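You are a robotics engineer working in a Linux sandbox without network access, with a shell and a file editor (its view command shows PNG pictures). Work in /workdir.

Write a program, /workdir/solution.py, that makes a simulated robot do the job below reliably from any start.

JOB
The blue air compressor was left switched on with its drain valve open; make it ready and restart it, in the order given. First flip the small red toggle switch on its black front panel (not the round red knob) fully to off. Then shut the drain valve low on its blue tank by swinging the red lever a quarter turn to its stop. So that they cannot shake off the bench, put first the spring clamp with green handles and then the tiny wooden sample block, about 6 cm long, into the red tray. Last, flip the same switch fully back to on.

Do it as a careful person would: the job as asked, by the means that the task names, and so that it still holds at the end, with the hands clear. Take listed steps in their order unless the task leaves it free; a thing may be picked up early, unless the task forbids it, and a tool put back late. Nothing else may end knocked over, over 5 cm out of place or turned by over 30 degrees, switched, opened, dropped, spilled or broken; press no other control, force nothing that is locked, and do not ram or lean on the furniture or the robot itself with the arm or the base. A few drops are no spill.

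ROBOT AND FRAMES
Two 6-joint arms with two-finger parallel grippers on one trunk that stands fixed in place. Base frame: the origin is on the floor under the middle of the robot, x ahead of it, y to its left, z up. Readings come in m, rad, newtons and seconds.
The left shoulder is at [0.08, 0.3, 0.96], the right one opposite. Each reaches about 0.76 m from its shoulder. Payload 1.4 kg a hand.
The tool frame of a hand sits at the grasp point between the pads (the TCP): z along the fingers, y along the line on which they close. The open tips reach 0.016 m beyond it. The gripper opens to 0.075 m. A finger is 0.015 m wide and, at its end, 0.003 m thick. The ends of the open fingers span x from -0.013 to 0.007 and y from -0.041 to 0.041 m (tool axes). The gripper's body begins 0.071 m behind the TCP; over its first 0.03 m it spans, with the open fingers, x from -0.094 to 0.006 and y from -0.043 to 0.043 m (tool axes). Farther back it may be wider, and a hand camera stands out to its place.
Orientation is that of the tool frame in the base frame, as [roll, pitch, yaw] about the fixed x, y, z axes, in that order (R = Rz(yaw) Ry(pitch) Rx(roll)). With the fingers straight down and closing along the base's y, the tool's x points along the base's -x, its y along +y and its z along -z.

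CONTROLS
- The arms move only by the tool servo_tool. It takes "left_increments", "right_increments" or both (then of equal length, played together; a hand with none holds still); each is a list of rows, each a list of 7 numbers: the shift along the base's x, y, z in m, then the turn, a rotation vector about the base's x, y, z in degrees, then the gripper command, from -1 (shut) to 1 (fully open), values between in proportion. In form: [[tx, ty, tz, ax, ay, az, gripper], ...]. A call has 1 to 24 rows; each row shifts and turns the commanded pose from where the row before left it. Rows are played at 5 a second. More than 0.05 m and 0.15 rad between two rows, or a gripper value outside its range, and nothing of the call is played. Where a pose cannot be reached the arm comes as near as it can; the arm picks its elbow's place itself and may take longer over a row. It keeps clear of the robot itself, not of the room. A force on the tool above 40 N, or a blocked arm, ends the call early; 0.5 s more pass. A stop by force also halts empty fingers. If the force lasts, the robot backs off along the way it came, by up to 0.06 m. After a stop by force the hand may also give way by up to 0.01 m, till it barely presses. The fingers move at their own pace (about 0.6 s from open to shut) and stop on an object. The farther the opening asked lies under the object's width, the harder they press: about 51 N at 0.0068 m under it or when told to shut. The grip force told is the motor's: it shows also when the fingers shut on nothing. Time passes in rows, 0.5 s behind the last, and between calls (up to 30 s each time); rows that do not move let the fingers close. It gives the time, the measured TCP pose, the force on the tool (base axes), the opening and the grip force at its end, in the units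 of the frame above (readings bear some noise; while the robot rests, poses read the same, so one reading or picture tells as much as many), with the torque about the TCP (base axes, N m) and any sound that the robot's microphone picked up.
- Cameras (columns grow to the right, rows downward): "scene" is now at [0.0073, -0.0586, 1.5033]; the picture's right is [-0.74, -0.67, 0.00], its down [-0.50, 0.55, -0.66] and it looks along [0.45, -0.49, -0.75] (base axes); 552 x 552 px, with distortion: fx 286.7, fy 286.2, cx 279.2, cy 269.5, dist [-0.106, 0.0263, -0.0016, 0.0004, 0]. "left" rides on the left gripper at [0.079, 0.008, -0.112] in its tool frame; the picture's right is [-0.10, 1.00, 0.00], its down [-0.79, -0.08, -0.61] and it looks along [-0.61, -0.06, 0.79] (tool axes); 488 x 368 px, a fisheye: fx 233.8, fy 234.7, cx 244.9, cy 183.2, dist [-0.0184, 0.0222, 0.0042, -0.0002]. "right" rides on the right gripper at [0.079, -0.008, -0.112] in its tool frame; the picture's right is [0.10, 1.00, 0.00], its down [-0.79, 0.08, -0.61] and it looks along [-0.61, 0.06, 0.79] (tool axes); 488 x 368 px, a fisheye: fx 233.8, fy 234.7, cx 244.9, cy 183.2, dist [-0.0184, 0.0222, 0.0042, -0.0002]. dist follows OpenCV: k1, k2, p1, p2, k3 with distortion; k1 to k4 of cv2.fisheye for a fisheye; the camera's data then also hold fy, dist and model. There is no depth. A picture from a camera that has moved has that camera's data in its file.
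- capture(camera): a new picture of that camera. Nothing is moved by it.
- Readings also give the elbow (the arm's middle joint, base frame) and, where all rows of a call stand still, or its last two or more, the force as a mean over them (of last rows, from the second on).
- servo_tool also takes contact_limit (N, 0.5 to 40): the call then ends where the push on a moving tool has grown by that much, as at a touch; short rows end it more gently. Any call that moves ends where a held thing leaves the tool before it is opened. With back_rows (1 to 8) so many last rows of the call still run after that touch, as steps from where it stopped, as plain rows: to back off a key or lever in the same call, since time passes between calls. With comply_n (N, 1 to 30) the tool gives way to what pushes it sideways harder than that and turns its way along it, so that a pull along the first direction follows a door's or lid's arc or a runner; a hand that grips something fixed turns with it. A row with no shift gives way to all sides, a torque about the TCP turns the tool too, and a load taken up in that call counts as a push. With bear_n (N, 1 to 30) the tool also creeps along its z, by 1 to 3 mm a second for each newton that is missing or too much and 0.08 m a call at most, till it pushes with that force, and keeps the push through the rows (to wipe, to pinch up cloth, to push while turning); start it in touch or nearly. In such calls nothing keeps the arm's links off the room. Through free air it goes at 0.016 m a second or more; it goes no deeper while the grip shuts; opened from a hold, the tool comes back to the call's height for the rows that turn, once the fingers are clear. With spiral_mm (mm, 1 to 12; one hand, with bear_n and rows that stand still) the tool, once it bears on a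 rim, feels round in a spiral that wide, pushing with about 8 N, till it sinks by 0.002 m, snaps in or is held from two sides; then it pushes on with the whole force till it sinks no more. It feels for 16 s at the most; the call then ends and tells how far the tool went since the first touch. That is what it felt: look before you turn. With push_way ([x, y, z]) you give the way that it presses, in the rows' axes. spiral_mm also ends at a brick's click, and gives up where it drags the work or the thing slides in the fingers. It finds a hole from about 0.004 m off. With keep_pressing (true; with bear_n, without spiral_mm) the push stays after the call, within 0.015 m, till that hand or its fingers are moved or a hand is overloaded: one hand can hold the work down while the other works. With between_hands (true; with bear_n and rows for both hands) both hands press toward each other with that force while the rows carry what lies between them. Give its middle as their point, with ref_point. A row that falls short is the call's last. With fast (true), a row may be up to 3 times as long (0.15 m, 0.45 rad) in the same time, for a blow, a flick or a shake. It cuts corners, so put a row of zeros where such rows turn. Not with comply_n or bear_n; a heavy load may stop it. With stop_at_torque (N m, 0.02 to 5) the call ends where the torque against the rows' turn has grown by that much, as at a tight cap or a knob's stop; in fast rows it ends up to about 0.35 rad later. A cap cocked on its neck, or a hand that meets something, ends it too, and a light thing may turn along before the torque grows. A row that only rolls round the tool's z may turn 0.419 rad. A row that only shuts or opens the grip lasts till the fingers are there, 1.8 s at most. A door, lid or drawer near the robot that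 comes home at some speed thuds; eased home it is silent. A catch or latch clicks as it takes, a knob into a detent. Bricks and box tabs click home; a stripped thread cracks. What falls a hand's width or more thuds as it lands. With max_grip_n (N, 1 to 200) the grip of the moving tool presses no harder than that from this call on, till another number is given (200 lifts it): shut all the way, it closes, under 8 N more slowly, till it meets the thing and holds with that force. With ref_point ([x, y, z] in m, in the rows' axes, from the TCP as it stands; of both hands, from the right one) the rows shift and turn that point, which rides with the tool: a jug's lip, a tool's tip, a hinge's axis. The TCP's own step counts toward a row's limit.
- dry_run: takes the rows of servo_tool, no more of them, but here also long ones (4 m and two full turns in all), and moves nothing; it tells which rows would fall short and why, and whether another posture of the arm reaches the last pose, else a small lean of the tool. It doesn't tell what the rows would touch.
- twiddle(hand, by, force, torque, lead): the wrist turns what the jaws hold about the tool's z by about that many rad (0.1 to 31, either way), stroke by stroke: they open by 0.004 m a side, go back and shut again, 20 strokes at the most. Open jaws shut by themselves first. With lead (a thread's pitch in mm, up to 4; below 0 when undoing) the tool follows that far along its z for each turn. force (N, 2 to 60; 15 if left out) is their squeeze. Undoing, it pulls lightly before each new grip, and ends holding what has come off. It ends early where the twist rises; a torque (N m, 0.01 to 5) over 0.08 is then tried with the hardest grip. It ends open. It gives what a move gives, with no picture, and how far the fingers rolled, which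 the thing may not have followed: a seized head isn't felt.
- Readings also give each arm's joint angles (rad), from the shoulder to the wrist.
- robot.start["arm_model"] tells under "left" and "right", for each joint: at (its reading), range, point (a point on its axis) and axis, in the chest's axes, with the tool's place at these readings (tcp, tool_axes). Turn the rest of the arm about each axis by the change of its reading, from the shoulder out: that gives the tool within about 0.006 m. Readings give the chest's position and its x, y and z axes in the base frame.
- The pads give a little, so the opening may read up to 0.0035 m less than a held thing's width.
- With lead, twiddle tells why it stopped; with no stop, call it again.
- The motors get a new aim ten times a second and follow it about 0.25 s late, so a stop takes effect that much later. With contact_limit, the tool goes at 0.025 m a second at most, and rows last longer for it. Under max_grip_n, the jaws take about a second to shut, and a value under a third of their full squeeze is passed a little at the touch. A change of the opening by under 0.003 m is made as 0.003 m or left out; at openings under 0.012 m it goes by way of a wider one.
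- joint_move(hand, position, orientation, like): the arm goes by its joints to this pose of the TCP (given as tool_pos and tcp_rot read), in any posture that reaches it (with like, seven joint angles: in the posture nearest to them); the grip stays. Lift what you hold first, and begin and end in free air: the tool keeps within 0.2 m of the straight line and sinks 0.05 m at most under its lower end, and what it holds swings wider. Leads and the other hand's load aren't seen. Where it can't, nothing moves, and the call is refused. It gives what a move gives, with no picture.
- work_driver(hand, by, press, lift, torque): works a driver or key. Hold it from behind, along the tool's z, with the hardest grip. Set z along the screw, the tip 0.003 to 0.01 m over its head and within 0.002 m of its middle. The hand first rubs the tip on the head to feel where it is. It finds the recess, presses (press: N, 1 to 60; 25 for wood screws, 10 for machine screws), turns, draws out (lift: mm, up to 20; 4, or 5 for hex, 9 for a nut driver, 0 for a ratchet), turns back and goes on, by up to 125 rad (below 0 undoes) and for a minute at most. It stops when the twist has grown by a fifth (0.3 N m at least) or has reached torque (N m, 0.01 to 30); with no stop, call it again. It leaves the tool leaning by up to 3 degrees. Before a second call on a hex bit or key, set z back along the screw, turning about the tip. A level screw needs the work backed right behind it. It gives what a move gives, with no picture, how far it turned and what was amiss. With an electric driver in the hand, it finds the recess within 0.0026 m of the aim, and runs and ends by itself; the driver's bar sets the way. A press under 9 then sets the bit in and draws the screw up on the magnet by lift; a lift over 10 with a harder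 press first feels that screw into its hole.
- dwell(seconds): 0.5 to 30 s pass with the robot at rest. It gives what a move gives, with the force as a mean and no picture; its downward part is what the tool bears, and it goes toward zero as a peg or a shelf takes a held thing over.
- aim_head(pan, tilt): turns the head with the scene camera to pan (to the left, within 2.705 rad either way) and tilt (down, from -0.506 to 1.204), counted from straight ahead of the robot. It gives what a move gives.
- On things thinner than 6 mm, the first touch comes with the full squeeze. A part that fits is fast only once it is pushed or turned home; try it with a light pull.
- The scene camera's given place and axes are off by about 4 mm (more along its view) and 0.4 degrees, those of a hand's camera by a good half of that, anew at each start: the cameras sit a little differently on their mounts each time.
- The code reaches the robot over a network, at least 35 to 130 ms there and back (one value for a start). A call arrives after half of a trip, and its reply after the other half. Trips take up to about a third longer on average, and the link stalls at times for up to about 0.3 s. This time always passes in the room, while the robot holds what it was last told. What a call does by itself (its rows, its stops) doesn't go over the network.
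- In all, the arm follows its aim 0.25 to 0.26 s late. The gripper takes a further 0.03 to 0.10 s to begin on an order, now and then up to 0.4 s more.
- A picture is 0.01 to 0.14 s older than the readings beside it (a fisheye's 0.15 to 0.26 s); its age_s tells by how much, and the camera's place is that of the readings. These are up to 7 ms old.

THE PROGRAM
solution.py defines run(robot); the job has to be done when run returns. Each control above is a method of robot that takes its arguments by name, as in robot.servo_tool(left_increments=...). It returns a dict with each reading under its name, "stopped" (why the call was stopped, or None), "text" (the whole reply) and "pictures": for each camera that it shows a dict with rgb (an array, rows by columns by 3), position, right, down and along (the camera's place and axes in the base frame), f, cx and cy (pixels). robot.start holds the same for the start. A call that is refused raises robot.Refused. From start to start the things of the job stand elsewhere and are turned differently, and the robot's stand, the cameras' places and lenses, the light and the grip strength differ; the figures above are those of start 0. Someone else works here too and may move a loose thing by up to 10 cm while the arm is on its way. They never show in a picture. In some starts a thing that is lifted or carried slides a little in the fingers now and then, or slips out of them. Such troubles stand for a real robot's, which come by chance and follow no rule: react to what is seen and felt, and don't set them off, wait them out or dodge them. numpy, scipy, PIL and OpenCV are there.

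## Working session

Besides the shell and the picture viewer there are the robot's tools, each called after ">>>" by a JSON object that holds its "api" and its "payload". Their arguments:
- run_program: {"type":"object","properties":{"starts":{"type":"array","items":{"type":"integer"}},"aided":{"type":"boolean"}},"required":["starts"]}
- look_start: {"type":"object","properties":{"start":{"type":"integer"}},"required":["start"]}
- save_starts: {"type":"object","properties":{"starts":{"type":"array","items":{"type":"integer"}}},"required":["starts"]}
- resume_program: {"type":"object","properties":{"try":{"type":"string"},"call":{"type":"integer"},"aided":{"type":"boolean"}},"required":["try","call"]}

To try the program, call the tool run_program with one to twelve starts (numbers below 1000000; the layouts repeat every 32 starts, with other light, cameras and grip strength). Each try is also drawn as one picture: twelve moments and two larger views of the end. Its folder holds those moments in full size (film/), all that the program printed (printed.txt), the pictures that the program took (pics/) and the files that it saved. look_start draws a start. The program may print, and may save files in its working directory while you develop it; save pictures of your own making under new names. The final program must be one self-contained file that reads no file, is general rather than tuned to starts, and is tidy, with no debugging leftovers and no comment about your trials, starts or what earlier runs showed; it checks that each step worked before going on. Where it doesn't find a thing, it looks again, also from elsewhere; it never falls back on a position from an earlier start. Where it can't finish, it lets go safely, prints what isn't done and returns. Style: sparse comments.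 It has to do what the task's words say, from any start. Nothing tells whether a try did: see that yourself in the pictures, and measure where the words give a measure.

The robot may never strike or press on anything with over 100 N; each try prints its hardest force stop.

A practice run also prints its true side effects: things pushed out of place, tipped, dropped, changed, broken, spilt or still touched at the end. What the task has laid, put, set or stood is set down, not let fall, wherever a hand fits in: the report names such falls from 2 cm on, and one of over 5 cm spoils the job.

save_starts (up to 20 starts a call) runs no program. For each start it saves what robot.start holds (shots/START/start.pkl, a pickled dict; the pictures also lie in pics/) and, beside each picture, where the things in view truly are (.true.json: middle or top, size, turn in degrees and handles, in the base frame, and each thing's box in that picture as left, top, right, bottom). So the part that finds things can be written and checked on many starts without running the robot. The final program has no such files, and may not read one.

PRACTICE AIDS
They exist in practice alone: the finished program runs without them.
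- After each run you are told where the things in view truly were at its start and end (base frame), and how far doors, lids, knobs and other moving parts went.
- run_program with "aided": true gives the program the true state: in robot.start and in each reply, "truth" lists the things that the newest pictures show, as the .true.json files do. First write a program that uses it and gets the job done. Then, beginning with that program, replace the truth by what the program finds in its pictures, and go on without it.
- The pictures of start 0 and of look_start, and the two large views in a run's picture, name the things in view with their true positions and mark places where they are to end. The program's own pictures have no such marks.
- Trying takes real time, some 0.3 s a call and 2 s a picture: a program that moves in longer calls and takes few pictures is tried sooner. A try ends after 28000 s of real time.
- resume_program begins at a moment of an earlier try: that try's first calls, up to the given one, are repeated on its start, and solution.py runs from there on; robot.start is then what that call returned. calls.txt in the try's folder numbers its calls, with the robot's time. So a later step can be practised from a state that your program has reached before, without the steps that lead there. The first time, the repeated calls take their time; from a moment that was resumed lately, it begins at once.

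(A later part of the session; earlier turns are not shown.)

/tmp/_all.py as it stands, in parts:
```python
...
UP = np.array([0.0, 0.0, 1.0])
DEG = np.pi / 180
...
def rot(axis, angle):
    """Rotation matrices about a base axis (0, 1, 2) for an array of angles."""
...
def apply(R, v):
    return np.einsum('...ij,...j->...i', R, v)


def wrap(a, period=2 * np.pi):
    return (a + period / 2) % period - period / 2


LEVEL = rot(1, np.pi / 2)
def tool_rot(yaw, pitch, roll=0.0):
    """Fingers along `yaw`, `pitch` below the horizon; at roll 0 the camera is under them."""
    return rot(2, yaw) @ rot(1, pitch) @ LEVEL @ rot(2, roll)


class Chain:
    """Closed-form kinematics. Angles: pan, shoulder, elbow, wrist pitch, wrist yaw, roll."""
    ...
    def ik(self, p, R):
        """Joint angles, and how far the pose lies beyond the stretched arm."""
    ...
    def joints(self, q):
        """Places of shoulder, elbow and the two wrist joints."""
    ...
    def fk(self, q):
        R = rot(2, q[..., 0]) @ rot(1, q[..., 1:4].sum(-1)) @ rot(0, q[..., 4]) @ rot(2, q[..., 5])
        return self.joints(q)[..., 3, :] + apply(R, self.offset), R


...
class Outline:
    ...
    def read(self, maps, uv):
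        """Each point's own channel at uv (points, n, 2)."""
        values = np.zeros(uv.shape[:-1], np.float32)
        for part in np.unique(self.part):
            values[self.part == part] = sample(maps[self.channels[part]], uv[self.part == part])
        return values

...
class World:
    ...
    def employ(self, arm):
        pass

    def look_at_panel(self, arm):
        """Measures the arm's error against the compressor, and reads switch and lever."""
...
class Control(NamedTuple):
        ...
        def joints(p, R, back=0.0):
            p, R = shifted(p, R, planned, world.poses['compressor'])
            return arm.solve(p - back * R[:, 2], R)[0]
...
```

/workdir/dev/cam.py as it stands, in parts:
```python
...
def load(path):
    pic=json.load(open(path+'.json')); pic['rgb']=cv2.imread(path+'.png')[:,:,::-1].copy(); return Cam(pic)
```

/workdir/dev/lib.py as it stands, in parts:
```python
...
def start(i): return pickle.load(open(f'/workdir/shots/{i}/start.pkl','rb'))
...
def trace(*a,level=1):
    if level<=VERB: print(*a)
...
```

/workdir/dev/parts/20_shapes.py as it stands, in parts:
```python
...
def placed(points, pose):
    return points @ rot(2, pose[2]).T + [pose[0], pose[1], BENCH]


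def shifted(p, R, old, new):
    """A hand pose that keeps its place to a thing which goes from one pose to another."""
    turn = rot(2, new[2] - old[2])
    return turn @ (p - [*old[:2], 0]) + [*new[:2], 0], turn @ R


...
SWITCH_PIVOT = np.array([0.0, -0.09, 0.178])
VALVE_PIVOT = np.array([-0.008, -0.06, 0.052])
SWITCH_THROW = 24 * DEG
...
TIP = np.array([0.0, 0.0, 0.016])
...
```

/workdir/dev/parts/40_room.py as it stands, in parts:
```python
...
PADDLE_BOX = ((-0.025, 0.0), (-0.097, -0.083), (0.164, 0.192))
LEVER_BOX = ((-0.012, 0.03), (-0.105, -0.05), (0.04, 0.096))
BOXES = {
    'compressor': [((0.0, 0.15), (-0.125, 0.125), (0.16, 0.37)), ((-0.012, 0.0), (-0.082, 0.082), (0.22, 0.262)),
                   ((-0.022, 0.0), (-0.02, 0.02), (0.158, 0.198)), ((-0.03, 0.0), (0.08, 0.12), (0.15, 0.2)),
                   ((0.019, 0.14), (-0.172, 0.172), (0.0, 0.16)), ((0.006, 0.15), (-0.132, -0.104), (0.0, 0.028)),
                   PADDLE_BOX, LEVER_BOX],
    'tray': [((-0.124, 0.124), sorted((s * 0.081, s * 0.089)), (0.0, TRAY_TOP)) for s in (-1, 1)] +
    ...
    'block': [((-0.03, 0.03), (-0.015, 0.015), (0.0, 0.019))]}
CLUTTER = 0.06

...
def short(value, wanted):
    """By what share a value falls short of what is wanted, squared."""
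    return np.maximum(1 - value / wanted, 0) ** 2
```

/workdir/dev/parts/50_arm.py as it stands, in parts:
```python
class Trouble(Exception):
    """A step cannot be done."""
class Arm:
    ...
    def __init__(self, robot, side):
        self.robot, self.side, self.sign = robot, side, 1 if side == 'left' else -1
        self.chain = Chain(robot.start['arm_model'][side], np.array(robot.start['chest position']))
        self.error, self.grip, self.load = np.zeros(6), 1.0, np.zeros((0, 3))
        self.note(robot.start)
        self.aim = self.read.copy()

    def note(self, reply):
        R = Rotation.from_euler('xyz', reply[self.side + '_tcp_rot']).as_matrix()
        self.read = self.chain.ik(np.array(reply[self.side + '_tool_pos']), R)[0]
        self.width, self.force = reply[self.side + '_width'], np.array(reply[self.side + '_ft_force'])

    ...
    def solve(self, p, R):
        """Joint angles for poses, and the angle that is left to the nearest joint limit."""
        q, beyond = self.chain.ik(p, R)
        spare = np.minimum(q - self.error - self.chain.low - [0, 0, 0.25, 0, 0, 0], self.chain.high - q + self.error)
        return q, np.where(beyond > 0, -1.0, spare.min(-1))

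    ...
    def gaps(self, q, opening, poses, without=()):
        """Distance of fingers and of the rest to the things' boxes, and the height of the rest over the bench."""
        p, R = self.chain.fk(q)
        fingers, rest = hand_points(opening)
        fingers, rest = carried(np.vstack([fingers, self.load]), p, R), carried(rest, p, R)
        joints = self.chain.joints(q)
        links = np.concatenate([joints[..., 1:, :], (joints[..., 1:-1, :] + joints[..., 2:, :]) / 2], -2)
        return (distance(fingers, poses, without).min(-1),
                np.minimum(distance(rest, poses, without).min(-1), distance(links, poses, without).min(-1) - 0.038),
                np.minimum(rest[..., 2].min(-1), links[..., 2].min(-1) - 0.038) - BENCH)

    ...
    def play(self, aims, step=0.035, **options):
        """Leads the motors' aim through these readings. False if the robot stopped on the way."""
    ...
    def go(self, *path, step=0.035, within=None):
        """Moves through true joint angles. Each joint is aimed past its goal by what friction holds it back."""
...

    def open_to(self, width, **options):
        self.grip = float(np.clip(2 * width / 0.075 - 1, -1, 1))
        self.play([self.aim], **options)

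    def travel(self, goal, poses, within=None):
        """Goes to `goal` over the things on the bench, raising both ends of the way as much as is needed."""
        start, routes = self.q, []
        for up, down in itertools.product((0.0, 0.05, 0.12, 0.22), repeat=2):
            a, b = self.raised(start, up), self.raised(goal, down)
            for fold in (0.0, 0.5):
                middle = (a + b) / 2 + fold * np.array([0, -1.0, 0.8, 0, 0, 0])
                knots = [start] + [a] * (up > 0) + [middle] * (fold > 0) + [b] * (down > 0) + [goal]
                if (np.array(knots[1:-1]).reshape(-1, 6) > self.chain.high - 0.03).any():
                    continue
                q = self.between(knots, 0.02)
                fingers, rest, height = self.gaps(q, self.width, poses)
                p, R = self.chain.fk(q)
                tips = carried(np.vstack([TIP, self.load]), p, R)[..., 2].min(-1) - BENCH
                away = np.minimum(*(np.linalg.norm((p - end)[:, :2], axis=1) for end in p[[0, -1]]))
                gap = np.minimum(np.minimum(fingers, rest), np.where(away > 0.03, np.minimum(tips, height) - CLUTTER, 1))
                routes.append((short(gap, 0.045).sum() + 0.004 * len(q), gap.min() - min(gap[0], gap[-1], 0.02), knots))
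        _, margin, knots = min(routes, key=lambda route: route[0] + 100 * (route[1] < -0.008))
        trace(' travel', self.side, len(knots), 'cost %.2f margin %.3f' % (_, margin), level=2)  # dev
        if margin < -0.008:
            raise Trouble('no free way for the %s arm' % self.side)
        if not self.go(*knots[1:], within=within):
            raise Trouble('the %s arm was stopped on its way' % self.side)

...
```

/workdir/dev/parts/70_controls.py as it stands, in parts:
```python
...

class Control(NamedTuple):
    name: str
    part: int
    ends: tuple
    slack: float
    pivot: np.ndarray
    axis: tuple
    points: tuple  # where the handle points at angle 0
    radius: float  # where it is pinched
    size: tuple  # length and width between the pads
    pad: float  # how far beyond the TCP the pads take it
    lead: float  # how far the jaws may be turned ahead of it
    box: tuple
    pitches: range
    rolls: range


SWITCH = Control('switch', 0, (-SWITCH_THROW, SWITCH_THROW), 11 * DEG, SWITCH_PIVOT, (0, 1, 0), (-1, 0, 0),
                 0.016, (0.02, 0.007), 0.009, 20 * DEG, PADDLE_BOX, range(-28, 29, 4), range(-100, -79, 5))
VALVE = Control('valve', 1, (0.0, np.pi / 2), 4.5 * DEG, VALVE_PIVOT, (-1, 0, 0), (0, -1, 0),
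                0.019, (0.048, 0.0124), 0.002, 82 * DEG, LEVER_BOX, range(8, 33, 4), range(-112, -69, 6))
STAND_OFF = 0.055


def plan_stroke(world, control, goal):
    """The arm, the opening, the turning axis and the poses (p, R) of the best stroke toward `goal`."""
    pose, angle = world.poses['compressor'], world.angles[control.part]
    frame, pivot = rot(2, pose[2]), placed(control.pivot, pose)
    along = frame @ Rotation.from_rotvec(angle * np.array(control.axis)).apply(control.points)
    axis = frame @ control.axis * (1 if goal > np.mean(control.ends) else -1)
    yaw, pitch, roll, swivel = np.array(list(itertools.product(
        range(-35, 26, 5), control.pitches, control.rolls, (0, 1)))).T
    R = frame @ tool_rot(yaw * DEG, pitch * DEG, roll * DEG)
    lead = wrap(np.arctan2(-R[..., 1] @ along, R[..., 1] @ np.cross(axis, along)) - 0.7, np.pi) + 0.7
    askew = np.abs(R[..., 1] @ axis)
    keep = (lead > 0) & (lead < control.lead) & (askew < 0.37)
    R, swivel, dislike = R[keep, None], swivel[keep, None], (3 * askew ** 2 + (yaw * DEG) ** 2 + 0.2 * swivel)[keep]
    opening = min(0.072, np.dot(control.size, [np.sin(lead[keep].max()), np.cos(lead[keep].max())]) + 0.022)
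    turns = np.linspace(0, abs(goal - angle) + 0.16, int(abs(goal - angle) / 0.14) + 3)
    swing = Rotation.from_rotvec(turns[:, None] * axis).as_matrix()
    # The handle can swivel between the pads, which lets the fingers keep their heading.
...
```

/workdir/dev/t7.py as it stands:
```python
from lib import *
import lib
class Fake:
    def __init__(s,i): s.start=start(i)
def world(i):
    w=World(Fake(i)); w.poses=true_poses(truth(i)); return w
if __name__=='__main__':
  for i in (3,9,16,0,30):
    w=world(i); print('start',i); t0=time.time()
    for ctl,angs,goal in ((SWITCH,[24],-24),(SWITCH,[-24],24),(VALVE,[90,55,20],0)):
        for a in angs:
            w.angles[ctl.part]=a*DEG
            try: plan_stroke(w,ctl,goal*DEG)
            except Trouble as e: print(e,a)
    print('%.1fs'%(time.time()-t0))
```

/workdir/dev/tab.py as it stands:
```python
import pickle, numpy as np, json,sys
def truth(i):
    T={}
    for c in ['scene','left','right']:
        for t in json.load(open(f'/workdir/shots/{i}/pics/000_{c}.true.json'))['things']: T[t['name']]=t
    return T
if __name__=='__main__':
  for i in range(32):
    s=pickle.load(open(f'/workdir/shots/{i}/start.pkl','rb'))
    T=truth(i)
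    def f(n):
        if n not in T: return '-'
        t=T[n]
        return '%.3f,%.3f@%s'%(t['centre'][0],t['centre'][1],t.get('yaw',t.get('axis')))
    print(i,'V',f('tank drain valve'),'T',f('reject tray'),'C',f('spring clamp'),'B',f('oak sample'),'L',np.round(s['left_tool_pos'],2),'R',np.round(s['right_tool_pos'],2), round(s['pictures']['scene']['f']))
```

```bash
cd /workdir/dev
cat > t8.py <<'E'
from lib import *
L=pickle.load(open('/workdir/runs/007_start4/log.pkl','rb')); s=start(4)
C=Chain(s['arm_model']['left'],np.array(s['chest position'])); print(C.links,C.offset)
def pose(r): return np.array(r['left_tool_pos']),Rotation.from_euler('xyz',r['left_tcp_rot']).as_matrix()
err=np.array([19,8,-4,57,21,-10])*1e-3
for k in (71,74,75,76,80):
    r=L[k][2]
    if 'left_tool_pos' in r: q=C.ik(*pose(r))[0]; print(k,L[k][0],q,np.round(C.joints(q+err)[1:].ravel(),3),C.fk(q+err)[0],r['left_elbow'])
print(L[75][2]['text'][-900:])
m=s['arm_model']['left']
for p,a in zip(m['point'],m['axis']): print(p,a)
E
python t8.py; ls ../runs/007_start4/film
```

```text
[0.02  0.264 0.252 0.074] [0.044 0.    0.166]
71 servo_tool [-0.257  0.785  1.289 -0.224 -0.007 -1.577] [0.262 0.251 1.145 0.477 0.199 1.023 0.544 0.183 0.998] [0.685 0.101 0.943] [0.2601, 0.2479, 1.1468]
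74 servo_tool [-0.257  0.786  1.289 -0.225 -0.007 -1.577] [0.262 0.251 1.145 0.477 0.199 1.022 0.544 0.183 0.998] [0.685 0.101 0.943] [0.2601, 0.2479, 1.1468]
75 servo_tool [-0.439  0.913  1.43  -1.244 -0.466 -1.386] [0.27  0.206 1.12  0.435 0.133 0.943 0.496 0.105 0.973] [0.654 0.07  1.033] [0.267, 0.203, 1.1212]
76 dwell [-0.439  0.918  1.43  -1.245 -0.463 -1.387] [0.271 0.206 1.119 0.435 0.133 0.941 0.497 0.105 0.97 ] [0.654 0.07  1.03 ] [0.2679, 0.202, 1.1209]
80 servo_tool [-0.404  0.995  1.207 -1.075 -0.436 -1.397] [0.285 0.209 1.102 0.473 0.133 0.952 0.537 0.107 0.98 ] [0.695 0.072 1.037] [0.282, 0.2048, 1.1041]
t: 84.3
left_tool_pos: [0.6444, 0.0654, 1.0484]
left_tcp_rot: [-1.152, -0.037, -1.513]
left_ft_force: [-6.0, 3.5, 3.9]
left_torque: [0.0, 0.06, -0.09]
left_width: 0.0364
left_gripper_force: 0.1
left_joint angles: [0.438, 0.913, 0.0, 1.67, -1.485, 2.035, 1.386]
left_elbow: [0.267, 0.203, 1.1212]
right_tool_pos: [0.3646, -0.5088, 0.9585]
right_tcp_rot: [3.14, 0.737, 2.54]
right_ft_force: [-3.1, 2.0, -1.1]
right_torque: [-0.02, -0.02, 0.03]
right_width: 0.0751
right_gripper_force: 0.0
right_joint angles: [-0.6, -0.096, 0.0, 2.133, 0.368, 1.571, 0.002]
right_elbow: [0.0551, -0.2968, 1.223]
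left joints allow a turn about the tool's z of: [3.316, -0.524]
the left forearm leant on something, up to 10 N
chest position: [0.0001, 0.0, 0.96]
chest axes: [[1.0, 0.0, 0.0], [0.0, 1.0, 0.0], [0.0, 0.0, 1.0]]
head pan, tilt: [0.134, 0.859]
[0.06, 0.3, -0.0409] [0.0, 0.0, -1.0]
[0.08, 0.3001, 0.0] [-0.0051, 1.0, 0.0]
[0.08, 0.3001, 0.0] [0.0, 0.0, 0.0]
[0.1159, 0.3003, 0.2616] [-0.0051, 1.0, 0.0]
[0.3495, 0.3015, 0.1665] [-0.0051, 1.0, 0.0]
[0.39, 0.3017, 0.0931] [0.9999, 0.0051, 0.0134]
[0.351, 0.3015, 0.0573] [-0.0134, -0.0008, 0.9999]
00_0s.png
01_12s.png
02_23s.png
03_29s.png
04_39s.png
05_51s.png
06_62s.png
07_74s.png
08_84s.png
09_90s.png
10_102s.png
11_111s.png
```

View /workdir/runs/007_start4/film.png

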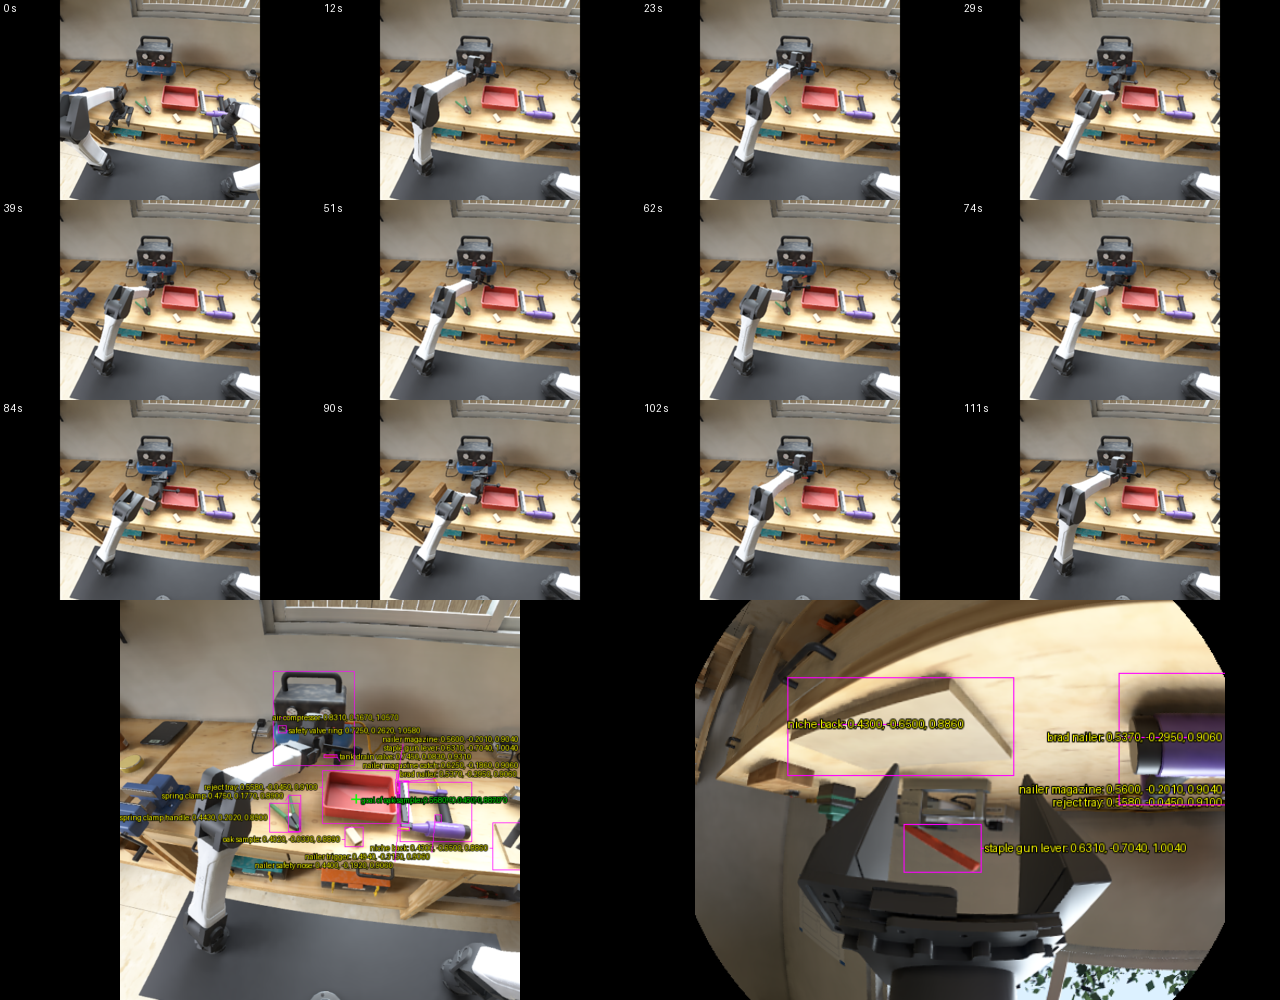

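```bash
cd /workdir && python - <<'E'
p='dev/parts/50_arm.py'; s=open(p).read()
s=s.replace(".min(-1) - 0.038",".min(-1) - LINK_RADIUS")
s=s.replace("links = np.concatenate([joints[..., 1:, :], (joints[..., 1:-1, :] + joints[..., 2:, :]) / 2], -2)","links = np.stack([joints[..., 1, :] * (1 - t) + joints[..., 2, :] * t for t in (0.0, 0.4, 0.7, 1.0)] +\n                         [joints[..., 3, :] + 0.01 * UP], -2)")
s=s.replace("        self.aim = self.read.copy()\n\n    def note","        self.aim, self.adrift = self.read.copy(), False\n\n    def note")
s=s.replace("self.width, self.force = reply[self.side + '_width'], np.array(reply[self.side + '_ft_force'])","self.width, self.reply = reply[self.side + '_width'], reply\n        self.force = np.array(reply[self.side + '_ft_force'])  # dev")
s=s.replace("                self.aim = self.read.copy()\n                trace('STOPPED'","                self.aim, self.adrift = self.read.copy(), True\n                trace('STOPPED'")
s=s.replace('''    def open_to(''','''    def press(self, force):
        """Pushes with the fingertips by setting each joint's aim off as far as its stiffness asks."""
        p, R = self.chain.fk(self.read + np.vstack([np.zeros(6), 1e-5 * np.eye(6)]))
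        tips = p + R @ TIP
        self.play([self.read + (tips[1:] - tips[0]) / 1e-5 @ force / self.STIFFNESS], step=0.02)

    def recover(self):
        """After a stop the motors' aim is not known; a move by the joints, in free air, sets it anew."""
        if self.adrift:
            keys = {'position': '_tool_pos', 'orientation': '_tcp_rot', 'like': '_joint angles'}
            try:
                reply = self.robot.joint_move(hand=self.side, **{k: self.reply[self.side + v] for k, v in keys.items()})
            except self.robot.Refused:
                return
            self.aim, self.adrift = self.read.copy(), False
            self.note(reply)

    def open_to(''')
s=s.replace("    DOUBT =","    STIFFNESS = np.array([80, 80, 80, 10, 10, 10])\n    DOUBT =")
s=s.replace("        start, routes = self.q, []\n","        self.recover()\n        start, routes = self.q, []\n")
open(p,'w').write(s)

p='dev/parts/40_room.py'; s=open(p).read()
s=s.replace("CLUTTER = 0.06","""# Unknown things are taken to be low where the work is done, and tall to either side of it.
CLUTTER = 0.06
BOXES['compressor'] += [((-0.6, 0.2), sorted((s * 0.43, s * 1.2)), (0.0, 0.16)) for s in (-1, 1)]
LINK_RADIUS = 0.05""")
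open(p,'w').write(s)

p='dev/parts/70_controls.py'; s=open(p).read()
a=s.index("class Control"); 
s=s[:a]+'''class Control(NamedTuple):
    name: str
    part: int
    ends: tuple
    slack: float  # how near to an end it must be seen
    snaps: bool
    pivot: np.ndarray
    axis: tuple
    points: tuple  # where the handle points at angle 0
    radius: float  # where it is pinched
    size: tuple  # its length and width between the pads
    pad: float  # how far beyond the TCP the pads take it
    lead: float  # how far the jaws may be turned ahead of it
    box: tuple
    pitches: range
    rolls: range


SWITCH = Control('switch', 0, (-SWITCH_THROW, SWITCH_THROW), 12 * DEG, True, SWITCH_PIVOT, (0, 1, 0), (-1, 0, 0),
                 0.016, (0.02, 0.007), 0.008, 27 * DEG, PADDLE_BOX, range(-20, 21, 2), range(-95, -84, 5))
VALVE = Control('valve', 1, (0.0, np.pi / 2), 4 * DEG, False, VALVE_PIVOT, (-1, 0, 0), (0, -1, 0),
                0.019, (0.048, 0.0124), 0.002, 82 * DEG, LEVER_BOX, range(8, 33, 4), range(-112, -69, 6))
STAND_OFF = 0.055


def plan_stroke(world, control, goal, most_lead):
    """The arm, the opening, the turning axis and the poses (p, R) of the best stroke toward `goal`."""
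    pose, angle = world.poses['compressor'], np.clip(world.angles[control.part], *control.ends)
    frame, pivot = rot(2, pose[2]), placed(control.pivot, pose)
    along = frame @ Rotation.from_rotvec(angle * np.array(control.axis)).apply(control.points)
    axis = frame @ control.axis * (1 if goal > np.mean(control.ends) else -1)
    yaw, pitch, roll, swivel = np.array(list(itertools.product(
        range(-35, 26, 5), control.pitches, control.rolls, (0, 1)))).T
    R = frame @ tool_rot(yaw * DEG, pitch * DEG, roll * DEG)
    lead = wrap(np.arctan2(-R[..., 1] @ along, R[..., 1] @ np.cross(axis, along)) - 0.7, np.pi) + 0.7
    askew = np.abs(R[..., 1] @ axis)
    keep = (lead > 0) & (lead < most_lead) & (askew < 0.37)
    dislike = 3 * askew ** 2 + (yaw * DEG) ** 2 + 0.2 * swivel
    R, lead, swivel, dislike = (values[keep, None] for values in (R, lead, swivel, dislike))
    opening = min(0.072, np.dot(control.size, [np.sin(lead.max()), np.cos(lead.max())]) + 0.022)
    turns = np.arange(0, abs(goal - angle) + 0.27, 0.1)
    if control.snaps:  # the squeeze draws the paddle in line with the jaws, and it goes the last bit by itself
        dislike = dislike + 10 * np.maximum(abs(goal - angle) - 0.15 - turns - lead, 0) + turns
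    else:
        dislike = dislike + 3 * (turns[-1] - turns)
    swing = Rotation.from_rotvec(turns[:, None] * axis).as_matrix()
    # The handle can swivel between the pads, which lets the fingers keep their heading.
    heading = apply(np.swapaxes(swing @ R, -1, -2), R[..., 2])
    R = swing @ R @ rot(1, swivel * np.arctan2(heading[..., 0], heading[..., 2]))
    p = pivot + control.radius * swing @ along - R @ [-0.002, 0, control.pad]
    best = (np.inf,)
    for arm in world.arms:
        q, spare = arm.solve(p, R)
        back, spare_back = arm.solve(p - STAND_OFF * R[..., 2], R)
        fine = np.cumprod((spare > 0.03) & (spare_back > 0.03), 1) > 0
        fingers, rest, height = np.minimum(*(arm.gaps(j[fine], opening, world.poses, [control.box]) for j in (q, back)))
        cost = np.full(fine.shape, np.inf)
        cost[fine] = np.where((fingers > 0) & (rest > 0.004) & (height > 0.012), 0, np.inf)
        cost[fine] += 3 * short(rest, 0.025) + 2 * short(height, 0.04) + short(fingers, 0.005) + short(spare[fine], 0.2)
        cost = np.maximum.accumulate(cost, 1) + dislike
        cost[:, :2] = np.inf
        k, last = np.unravel_index(cost.argmin(), cost.shape)
        if cost[k, last] < best[0]:
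            best = cost[k, last], arm, opening, axis, p[k, :last + 1], R[k, :last + 1]
            note = 'stroke %s %s from %.0f: cost %.2f ypr %s sw %d lead %.0f turn %.0f open %.3f gaps %s' % (control.name, arm.side, angle / DEG, cost[k, last], np.round(Rotation.from_matrix(frame.T @ R[k, 0] @ LEVEL.T).as_euler('ZYX', degrees=True)), swivel[k, 0], lead[k, 0] / DEG, turns[last] / DEG, opening, np.round(np.min(arm.gaps(q[k, :last + 1], opening, world.poses, [control.box]), 1) * 1000))  # dev
    if best[0] == np.inf:
        raise Trouble('the %s is out of reach' % control.name)
    trace(note)  # dev
    return best[1:]


def twist(arm, stroke, axis, limit):
    """Takes a pinched handle through the stroke's joint angles. True if it would not follow."""
    start = arm.read - stroke[0]
    for before, q in zip(stroke, stroke[1:]):
        moved = arm.play([start + q + np.clip(q - before, -1.3 * arm.FRICTION, 1.3 * arm.FRICTION)], step=0.02)
        behind = Rotation.from_matrix(arm.chain.fk(arm.aim)[1] @ arm.chain.fk(arm.read)[1].T).as_rotvec() @ axis
        trace('  twist %.3f' % behind, 'width', arm.width, 'lag', np.round((arm.aim - arm.read) * 1000), arm.force)  # dev
        if behind > limit or not moved:
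            return True
    return False


def set_control(world, control, goal):
    """Turns a control to one of its ends, stroke by stroke, until the hand camera shows it there."""
    twist_limit, most_lead = 0.125, control.lead
    for _ in range(9):
        angle, planned = world.angles[control.part], world.poses['compressor']
        arm, opening, axis, places, axes = plan_stroke(world, control, goal, most_lead)

        def joints(back=0.0):
            p, R = shifted(places, axes, planned, world.poses['compressor'])
            return arm.solve(p - back * R[..., 2], R)[0]

        def inspect():
            for back in (0.0, 0.03, -0.02):
                if back:
                    arm.go(joints(STAND_OFF + back)[0])
                if world.look_at_panel(arm)[control.part]:
                    return world.angles[control.part]
            raise Trouble('the %s cannot be made out' % control.name)

        world.employ(arm)
        arm.set_grip(opening)
        arm.travel(joints(STAND_OFF)[0], world.poses)
        if abs(inspect() - angle) > 0.3:
            if abs(world.angles[control.part] - goal) < control.slack:
                return
            continue
        arm.go(joints(0.028)[0], within=0.002)
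        world.look_at_panel(arm)
        arm.go(joints(0.028)[0], within=0.002)
        arm.go(joints()[0], step=0.012, within=0.002)
        arm.open_to(0.0, max_grip_n=200)
        trace('pinched', arm.width, 'force', arm.force)  # dev
        first = arm.pose()[1]
        stalled = arm.width > 0.003 and twist(arm, joints(), axis, twist_limit)
        turned = Rotation.from_matrix(arm.pose()[1] @ first.T).as_rotvec() @ axis
        arm.play([arm.read])
        arm.open_to(min(arm.width + 0.018, opening))
        if control.snaps:
            arm.draw_back(0.006)
            arm.press(3.5 * np.sign(goal) * UP)
            trace('pressed', np.round((arm.aim - arm.read) * 1000), arm.force)  # dev
            arm.play([arm.read])
        arm.draw_back(0.045)
        arm.recover()
        arm.go(joints(STAND_OFF)[0])
        world.angles[control.part] = goal if control.snaps else max(angle - turned, goal)
        if abs(inspect() - goal) < control.slack:
            return
        twist_limit = min(twist_limit + 0.03 * stalled, 0.2)
        most_lead = max(most_lead - 0.15 * control.snaps, 0.15)
    raise Trouble('the %s did not get to its stop' % control.name)
'''
open(p,'w').write(s)
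p='dev/parts/50_arm.py'; s=open(p).read()
s=s.replace('''    def open_to(self, width, **options):
        self.grip = float(np.clip(2 * width / 0.075 - 1, -1, 1))
        self.play([self.aim], **options)
''','''    def draw_back(self, way):
        p, R = self.pose()
        self.go(self.solve(p - way * R[:, 2], R)[0], step=0.02)

    def set_grip(self, width):
        self.grip = float(np.clip(2 * width / 0.075 - 1, -1, 1))

    def open_to(self, width, **options):
        self.set_grip(width)
        self.play([self.aim], **options)
''')
open(p,'w').write(s)
p='dev/parts/20_shapes.py'; s=open(p).read()
s=s.replace("return turn @ (p - [*old[:2], 0]) + [*new[:2], 0], turn @ R","return apply(turn, p - [*old[:2], 0]) + [*new[:2], 0], turn @ R")
open(p,'w').write(s)
E
cd dev && sed -i 's/plan_stroke(w,ctl,goal\*DEG)/plan_stroke(w,ctl,goal*DEG,ctl.lead)/; s/(3,9,16,0,30)/(1,3,9,16,19,0,30)/' t7.py && python t7.py
```

```text
start 1
stroke switch left from 24: cost 0.59 ypr [  0.   2. -90.] sw 0 lead 22 turn 17 open 0.037 gaps [ 2. 31. 64.]
stroke switch left from -24: cost 0.59 ypr [  0.  -2. -90.] sw 0 lead 22 turn 17 open 0.037 gaps [  2.  63. 113.]
stroke valve left from 90: cost 3.97 ypr [  -5.   16. -112.] sw 1 lead 69 turn 69 open 0.071 gaps [ 1. 14. 18.]
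stroke valve left from 55: cost 2.84 ypr [ -10.   12. -100.] sw 0 lead 47 turn 29 open 0.071 gaps [ 3. 15. 24.]
stroke valve left from 20: cost 1.83 ypr [ -15.   16. -100.] sw 0 lead 14 turn 34 open 0.069 gaps [ 1. 13. 21.]
3.7s
start 3
stroke switch left from 24: cost 0.59 ypr [  0.   2. -90.] sw 0 lead 22 turn 17 open 0.037 gaps [ 2. 43. 62.]
stroke switch left from -24: cost 0.71 ypr [ -5.  -2. -95.] sw 0 lead 22 turn 17 open 0.037 gaps [  2.  59. 109.]
stroke valve left from 90: cost 3.93 ypr [ -10.   12. -106.] sw 0 lead 76 turn 46 open 0.071 gaps [ 3. 16. 19.]
stroke valve left from 55: cost 2.84 ypr [ -10.   12. -100.] sw 0 lead 47 turn 29 open 0.071 gaps [ 3. 15. 24.]
stroke valve left from 20: cost 1.90 ypr [ -15.   16. -100.] sw 0 lead 14 turn 29 open 0.069 gaps [ 1. 16. 21.]
2.8s
start 9
stroke switch left from 24: cost 0.75 ypr [ -5.   2. -90.] sw 0 lead 22 turn 17 open 0.037 gaps [ 2. 47. 64.]
stroke switch right from -24: cost 0.66 ypr [  0.  -2. -95.] sw 0 lead 22 turn 17 open 0.037 gaps [  2.  49. 109.]
stroke valve right from 90: cost 4.32 ypr [   0.   16. -106.] sw 1 lead 73 turn 57 open 0.071 gaps [ 2. 11. 21.]
stroke valve right from 55: cost 3.34 ypr [ -5.  12. -94.] sw 0 lead 52 turn 23 open 0.071 gaps [ 5. 12. 33.]
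stroke valve left from 20: cost 2.51 ypr [ -15.   12. -100.] sw 0 lead 13 turn 11 open 0.069 gaps [ 3. 18. 15.]
2.5s
start 16
stroke switch right from 24: cost 0.59 ypr [  0.   2. -90.] sw 0 lead 22 turn 17 open 0.037 gaps [ 2. 41. 63.]
stroke switch right from -24: cost 0.59 ypr [  0.  -2. -90.] sw 0 lead 22 turn 17 open 0.037 gaps [  2.  67. 113.]
stroke valve right from 90: cost 4.68 ypr [ -20.    8. -106.] sw 1 lead 77 turn 52 open 0.071 gaps [ 3.  8. 13.]
stroke valve right from 55: cost 2.57 ypr [-25.   8. -94.] sw 0 lead 55 turn 57 open 0.071 gaps [ 5.  7. 14.]
stroke valve right from 20: cost 1.60 ypr [-25.  12. -94.] sw 0 lead 21 turn 23 open 0.069 gaps [ 3. 15. 23.]
4.6s
start 19
stroke switch left from 24: cost 0.59 ypr [  0.   2. -90.] sw 0 lead 22 turn 17 open 0.037 gaps [ 2. 42. 62.]
stroke switch left from -24: cost 0.59 ypr [  0.  -2. -90.] sw 0 lead 22 turn 17 open 0.037 gaps [  2.  63. 112.]
stroke valve right from 90: cost 3.91 ypr [  -5.   16. -112.] sw 1 lead 69 turn 69 open 0.071 gaps [ 1. 14. 18.]
stroke valve left from 55: cost 2.78 ypr [ -15.   12. -106.] sw 0 lead 42 turn 46 open 0.071 gaps [ 2. 13. 16.]
stroke valve left from 20: cost 1.83 ypr [ -15.   16. -100.] sw 0 lead 14 turn 34 open 0.069 gaps [ 1. 13. 21.]
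5.4s
start 0
stroke switch right from 24: cost 1.00 ypr [-10.  -2. -85.] sw 0 lead 27 turn 11 open 0.037 gaps [ 1. 28. 76.]
stroke switch right from -24: cost 0.59 ypr [ -0.  -2. -90.] sw 0 lead 22 turn 17 open 0.037 gaps [  2.  54. 113.]
stroke valve right from 90: cost 3.90 ypr [  -5.   16. -112.] sw 1 lead 69 turn 69 open 0.071 gaps [ 1. 14. 18.]
stroke valve right from 55: cost 2.74 ypr [ -15.   12. -106.] sw 0 lead 42 turn 46 open 0.071 gaps [ 2. 13. 16.]
stroke valve right from 20: cost 1.83 ypr [ -15.   16. -100.] sw 0 lead 14 turn 34 open 0.069 gaps [ 1. 13. 21.]
4.6s
start 30
stroke switch left from 24: cost 0.59 ypr [  0.   2. -90.] sw 0 lead 22 turn 17 open 0.037 gaps [ 2. 36. 62.]
stroke switch left from -24: cost 0.71 ypr [ -5.  -2. -95.] sw 0 lead 22 turn 17 open 0.037 gaps [  2.  59. 109.]
stroke valve left from 90: cost 5.40 ypr [ -10.   12. -106.] sw 1 lead 76 turn 46 open 0.071 gaps [ 2.  6. 19.]
stroke valve left from 55: cost 3.52 ypr [ -20.    8. -100.] sw 0 lead 48 turn 40 open 0.071 gaps [ 4.  7. 18.]
stroke valve left from 20: cost 2.21 ypr [-25.  12. -94.] sw 0 lead 21 turn 23 open 0.069 gaps [ 3. 10. 23.]
3.0s
```

```bash
cd /workdir && ls dev dev/parts runs && wc -l dev/parts/*
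```

```text
dev:
ba.py
blk.py
build.py
cam.py
exp2.py
exp3.py
exp4.py
exp5.py
front.py
grip.py
harness.py
kin.py
lib.py
mont.py
parts
sheet.py
t2.py
t3.py
t4.py
t5.py
t6.py
t7.py
t8.py
t_kin.py
tab.py
tab2.py

dev/parts:
00_head.py
10_kin.py
20_shapes.py
30_vision.py
40_room.py
50_arm.py
60_world.py
70_controls.py

runs:
003_start4
004_start4
005_start4
006_start1
006_start4
006_start6
007_start4
007_start9
   15 dev/parts/00_head.py
   75 dev/parts/10_kin.py
   85 dev/parts/20_shapes.py
  229 dev/parts/30_vision.py
   60 dev/parts/40_room.py
  175 dev/parts/50_arm.py
   34 dev/parts/60_world.py
  138 dev/parts/70_controls.py
  811 total
```

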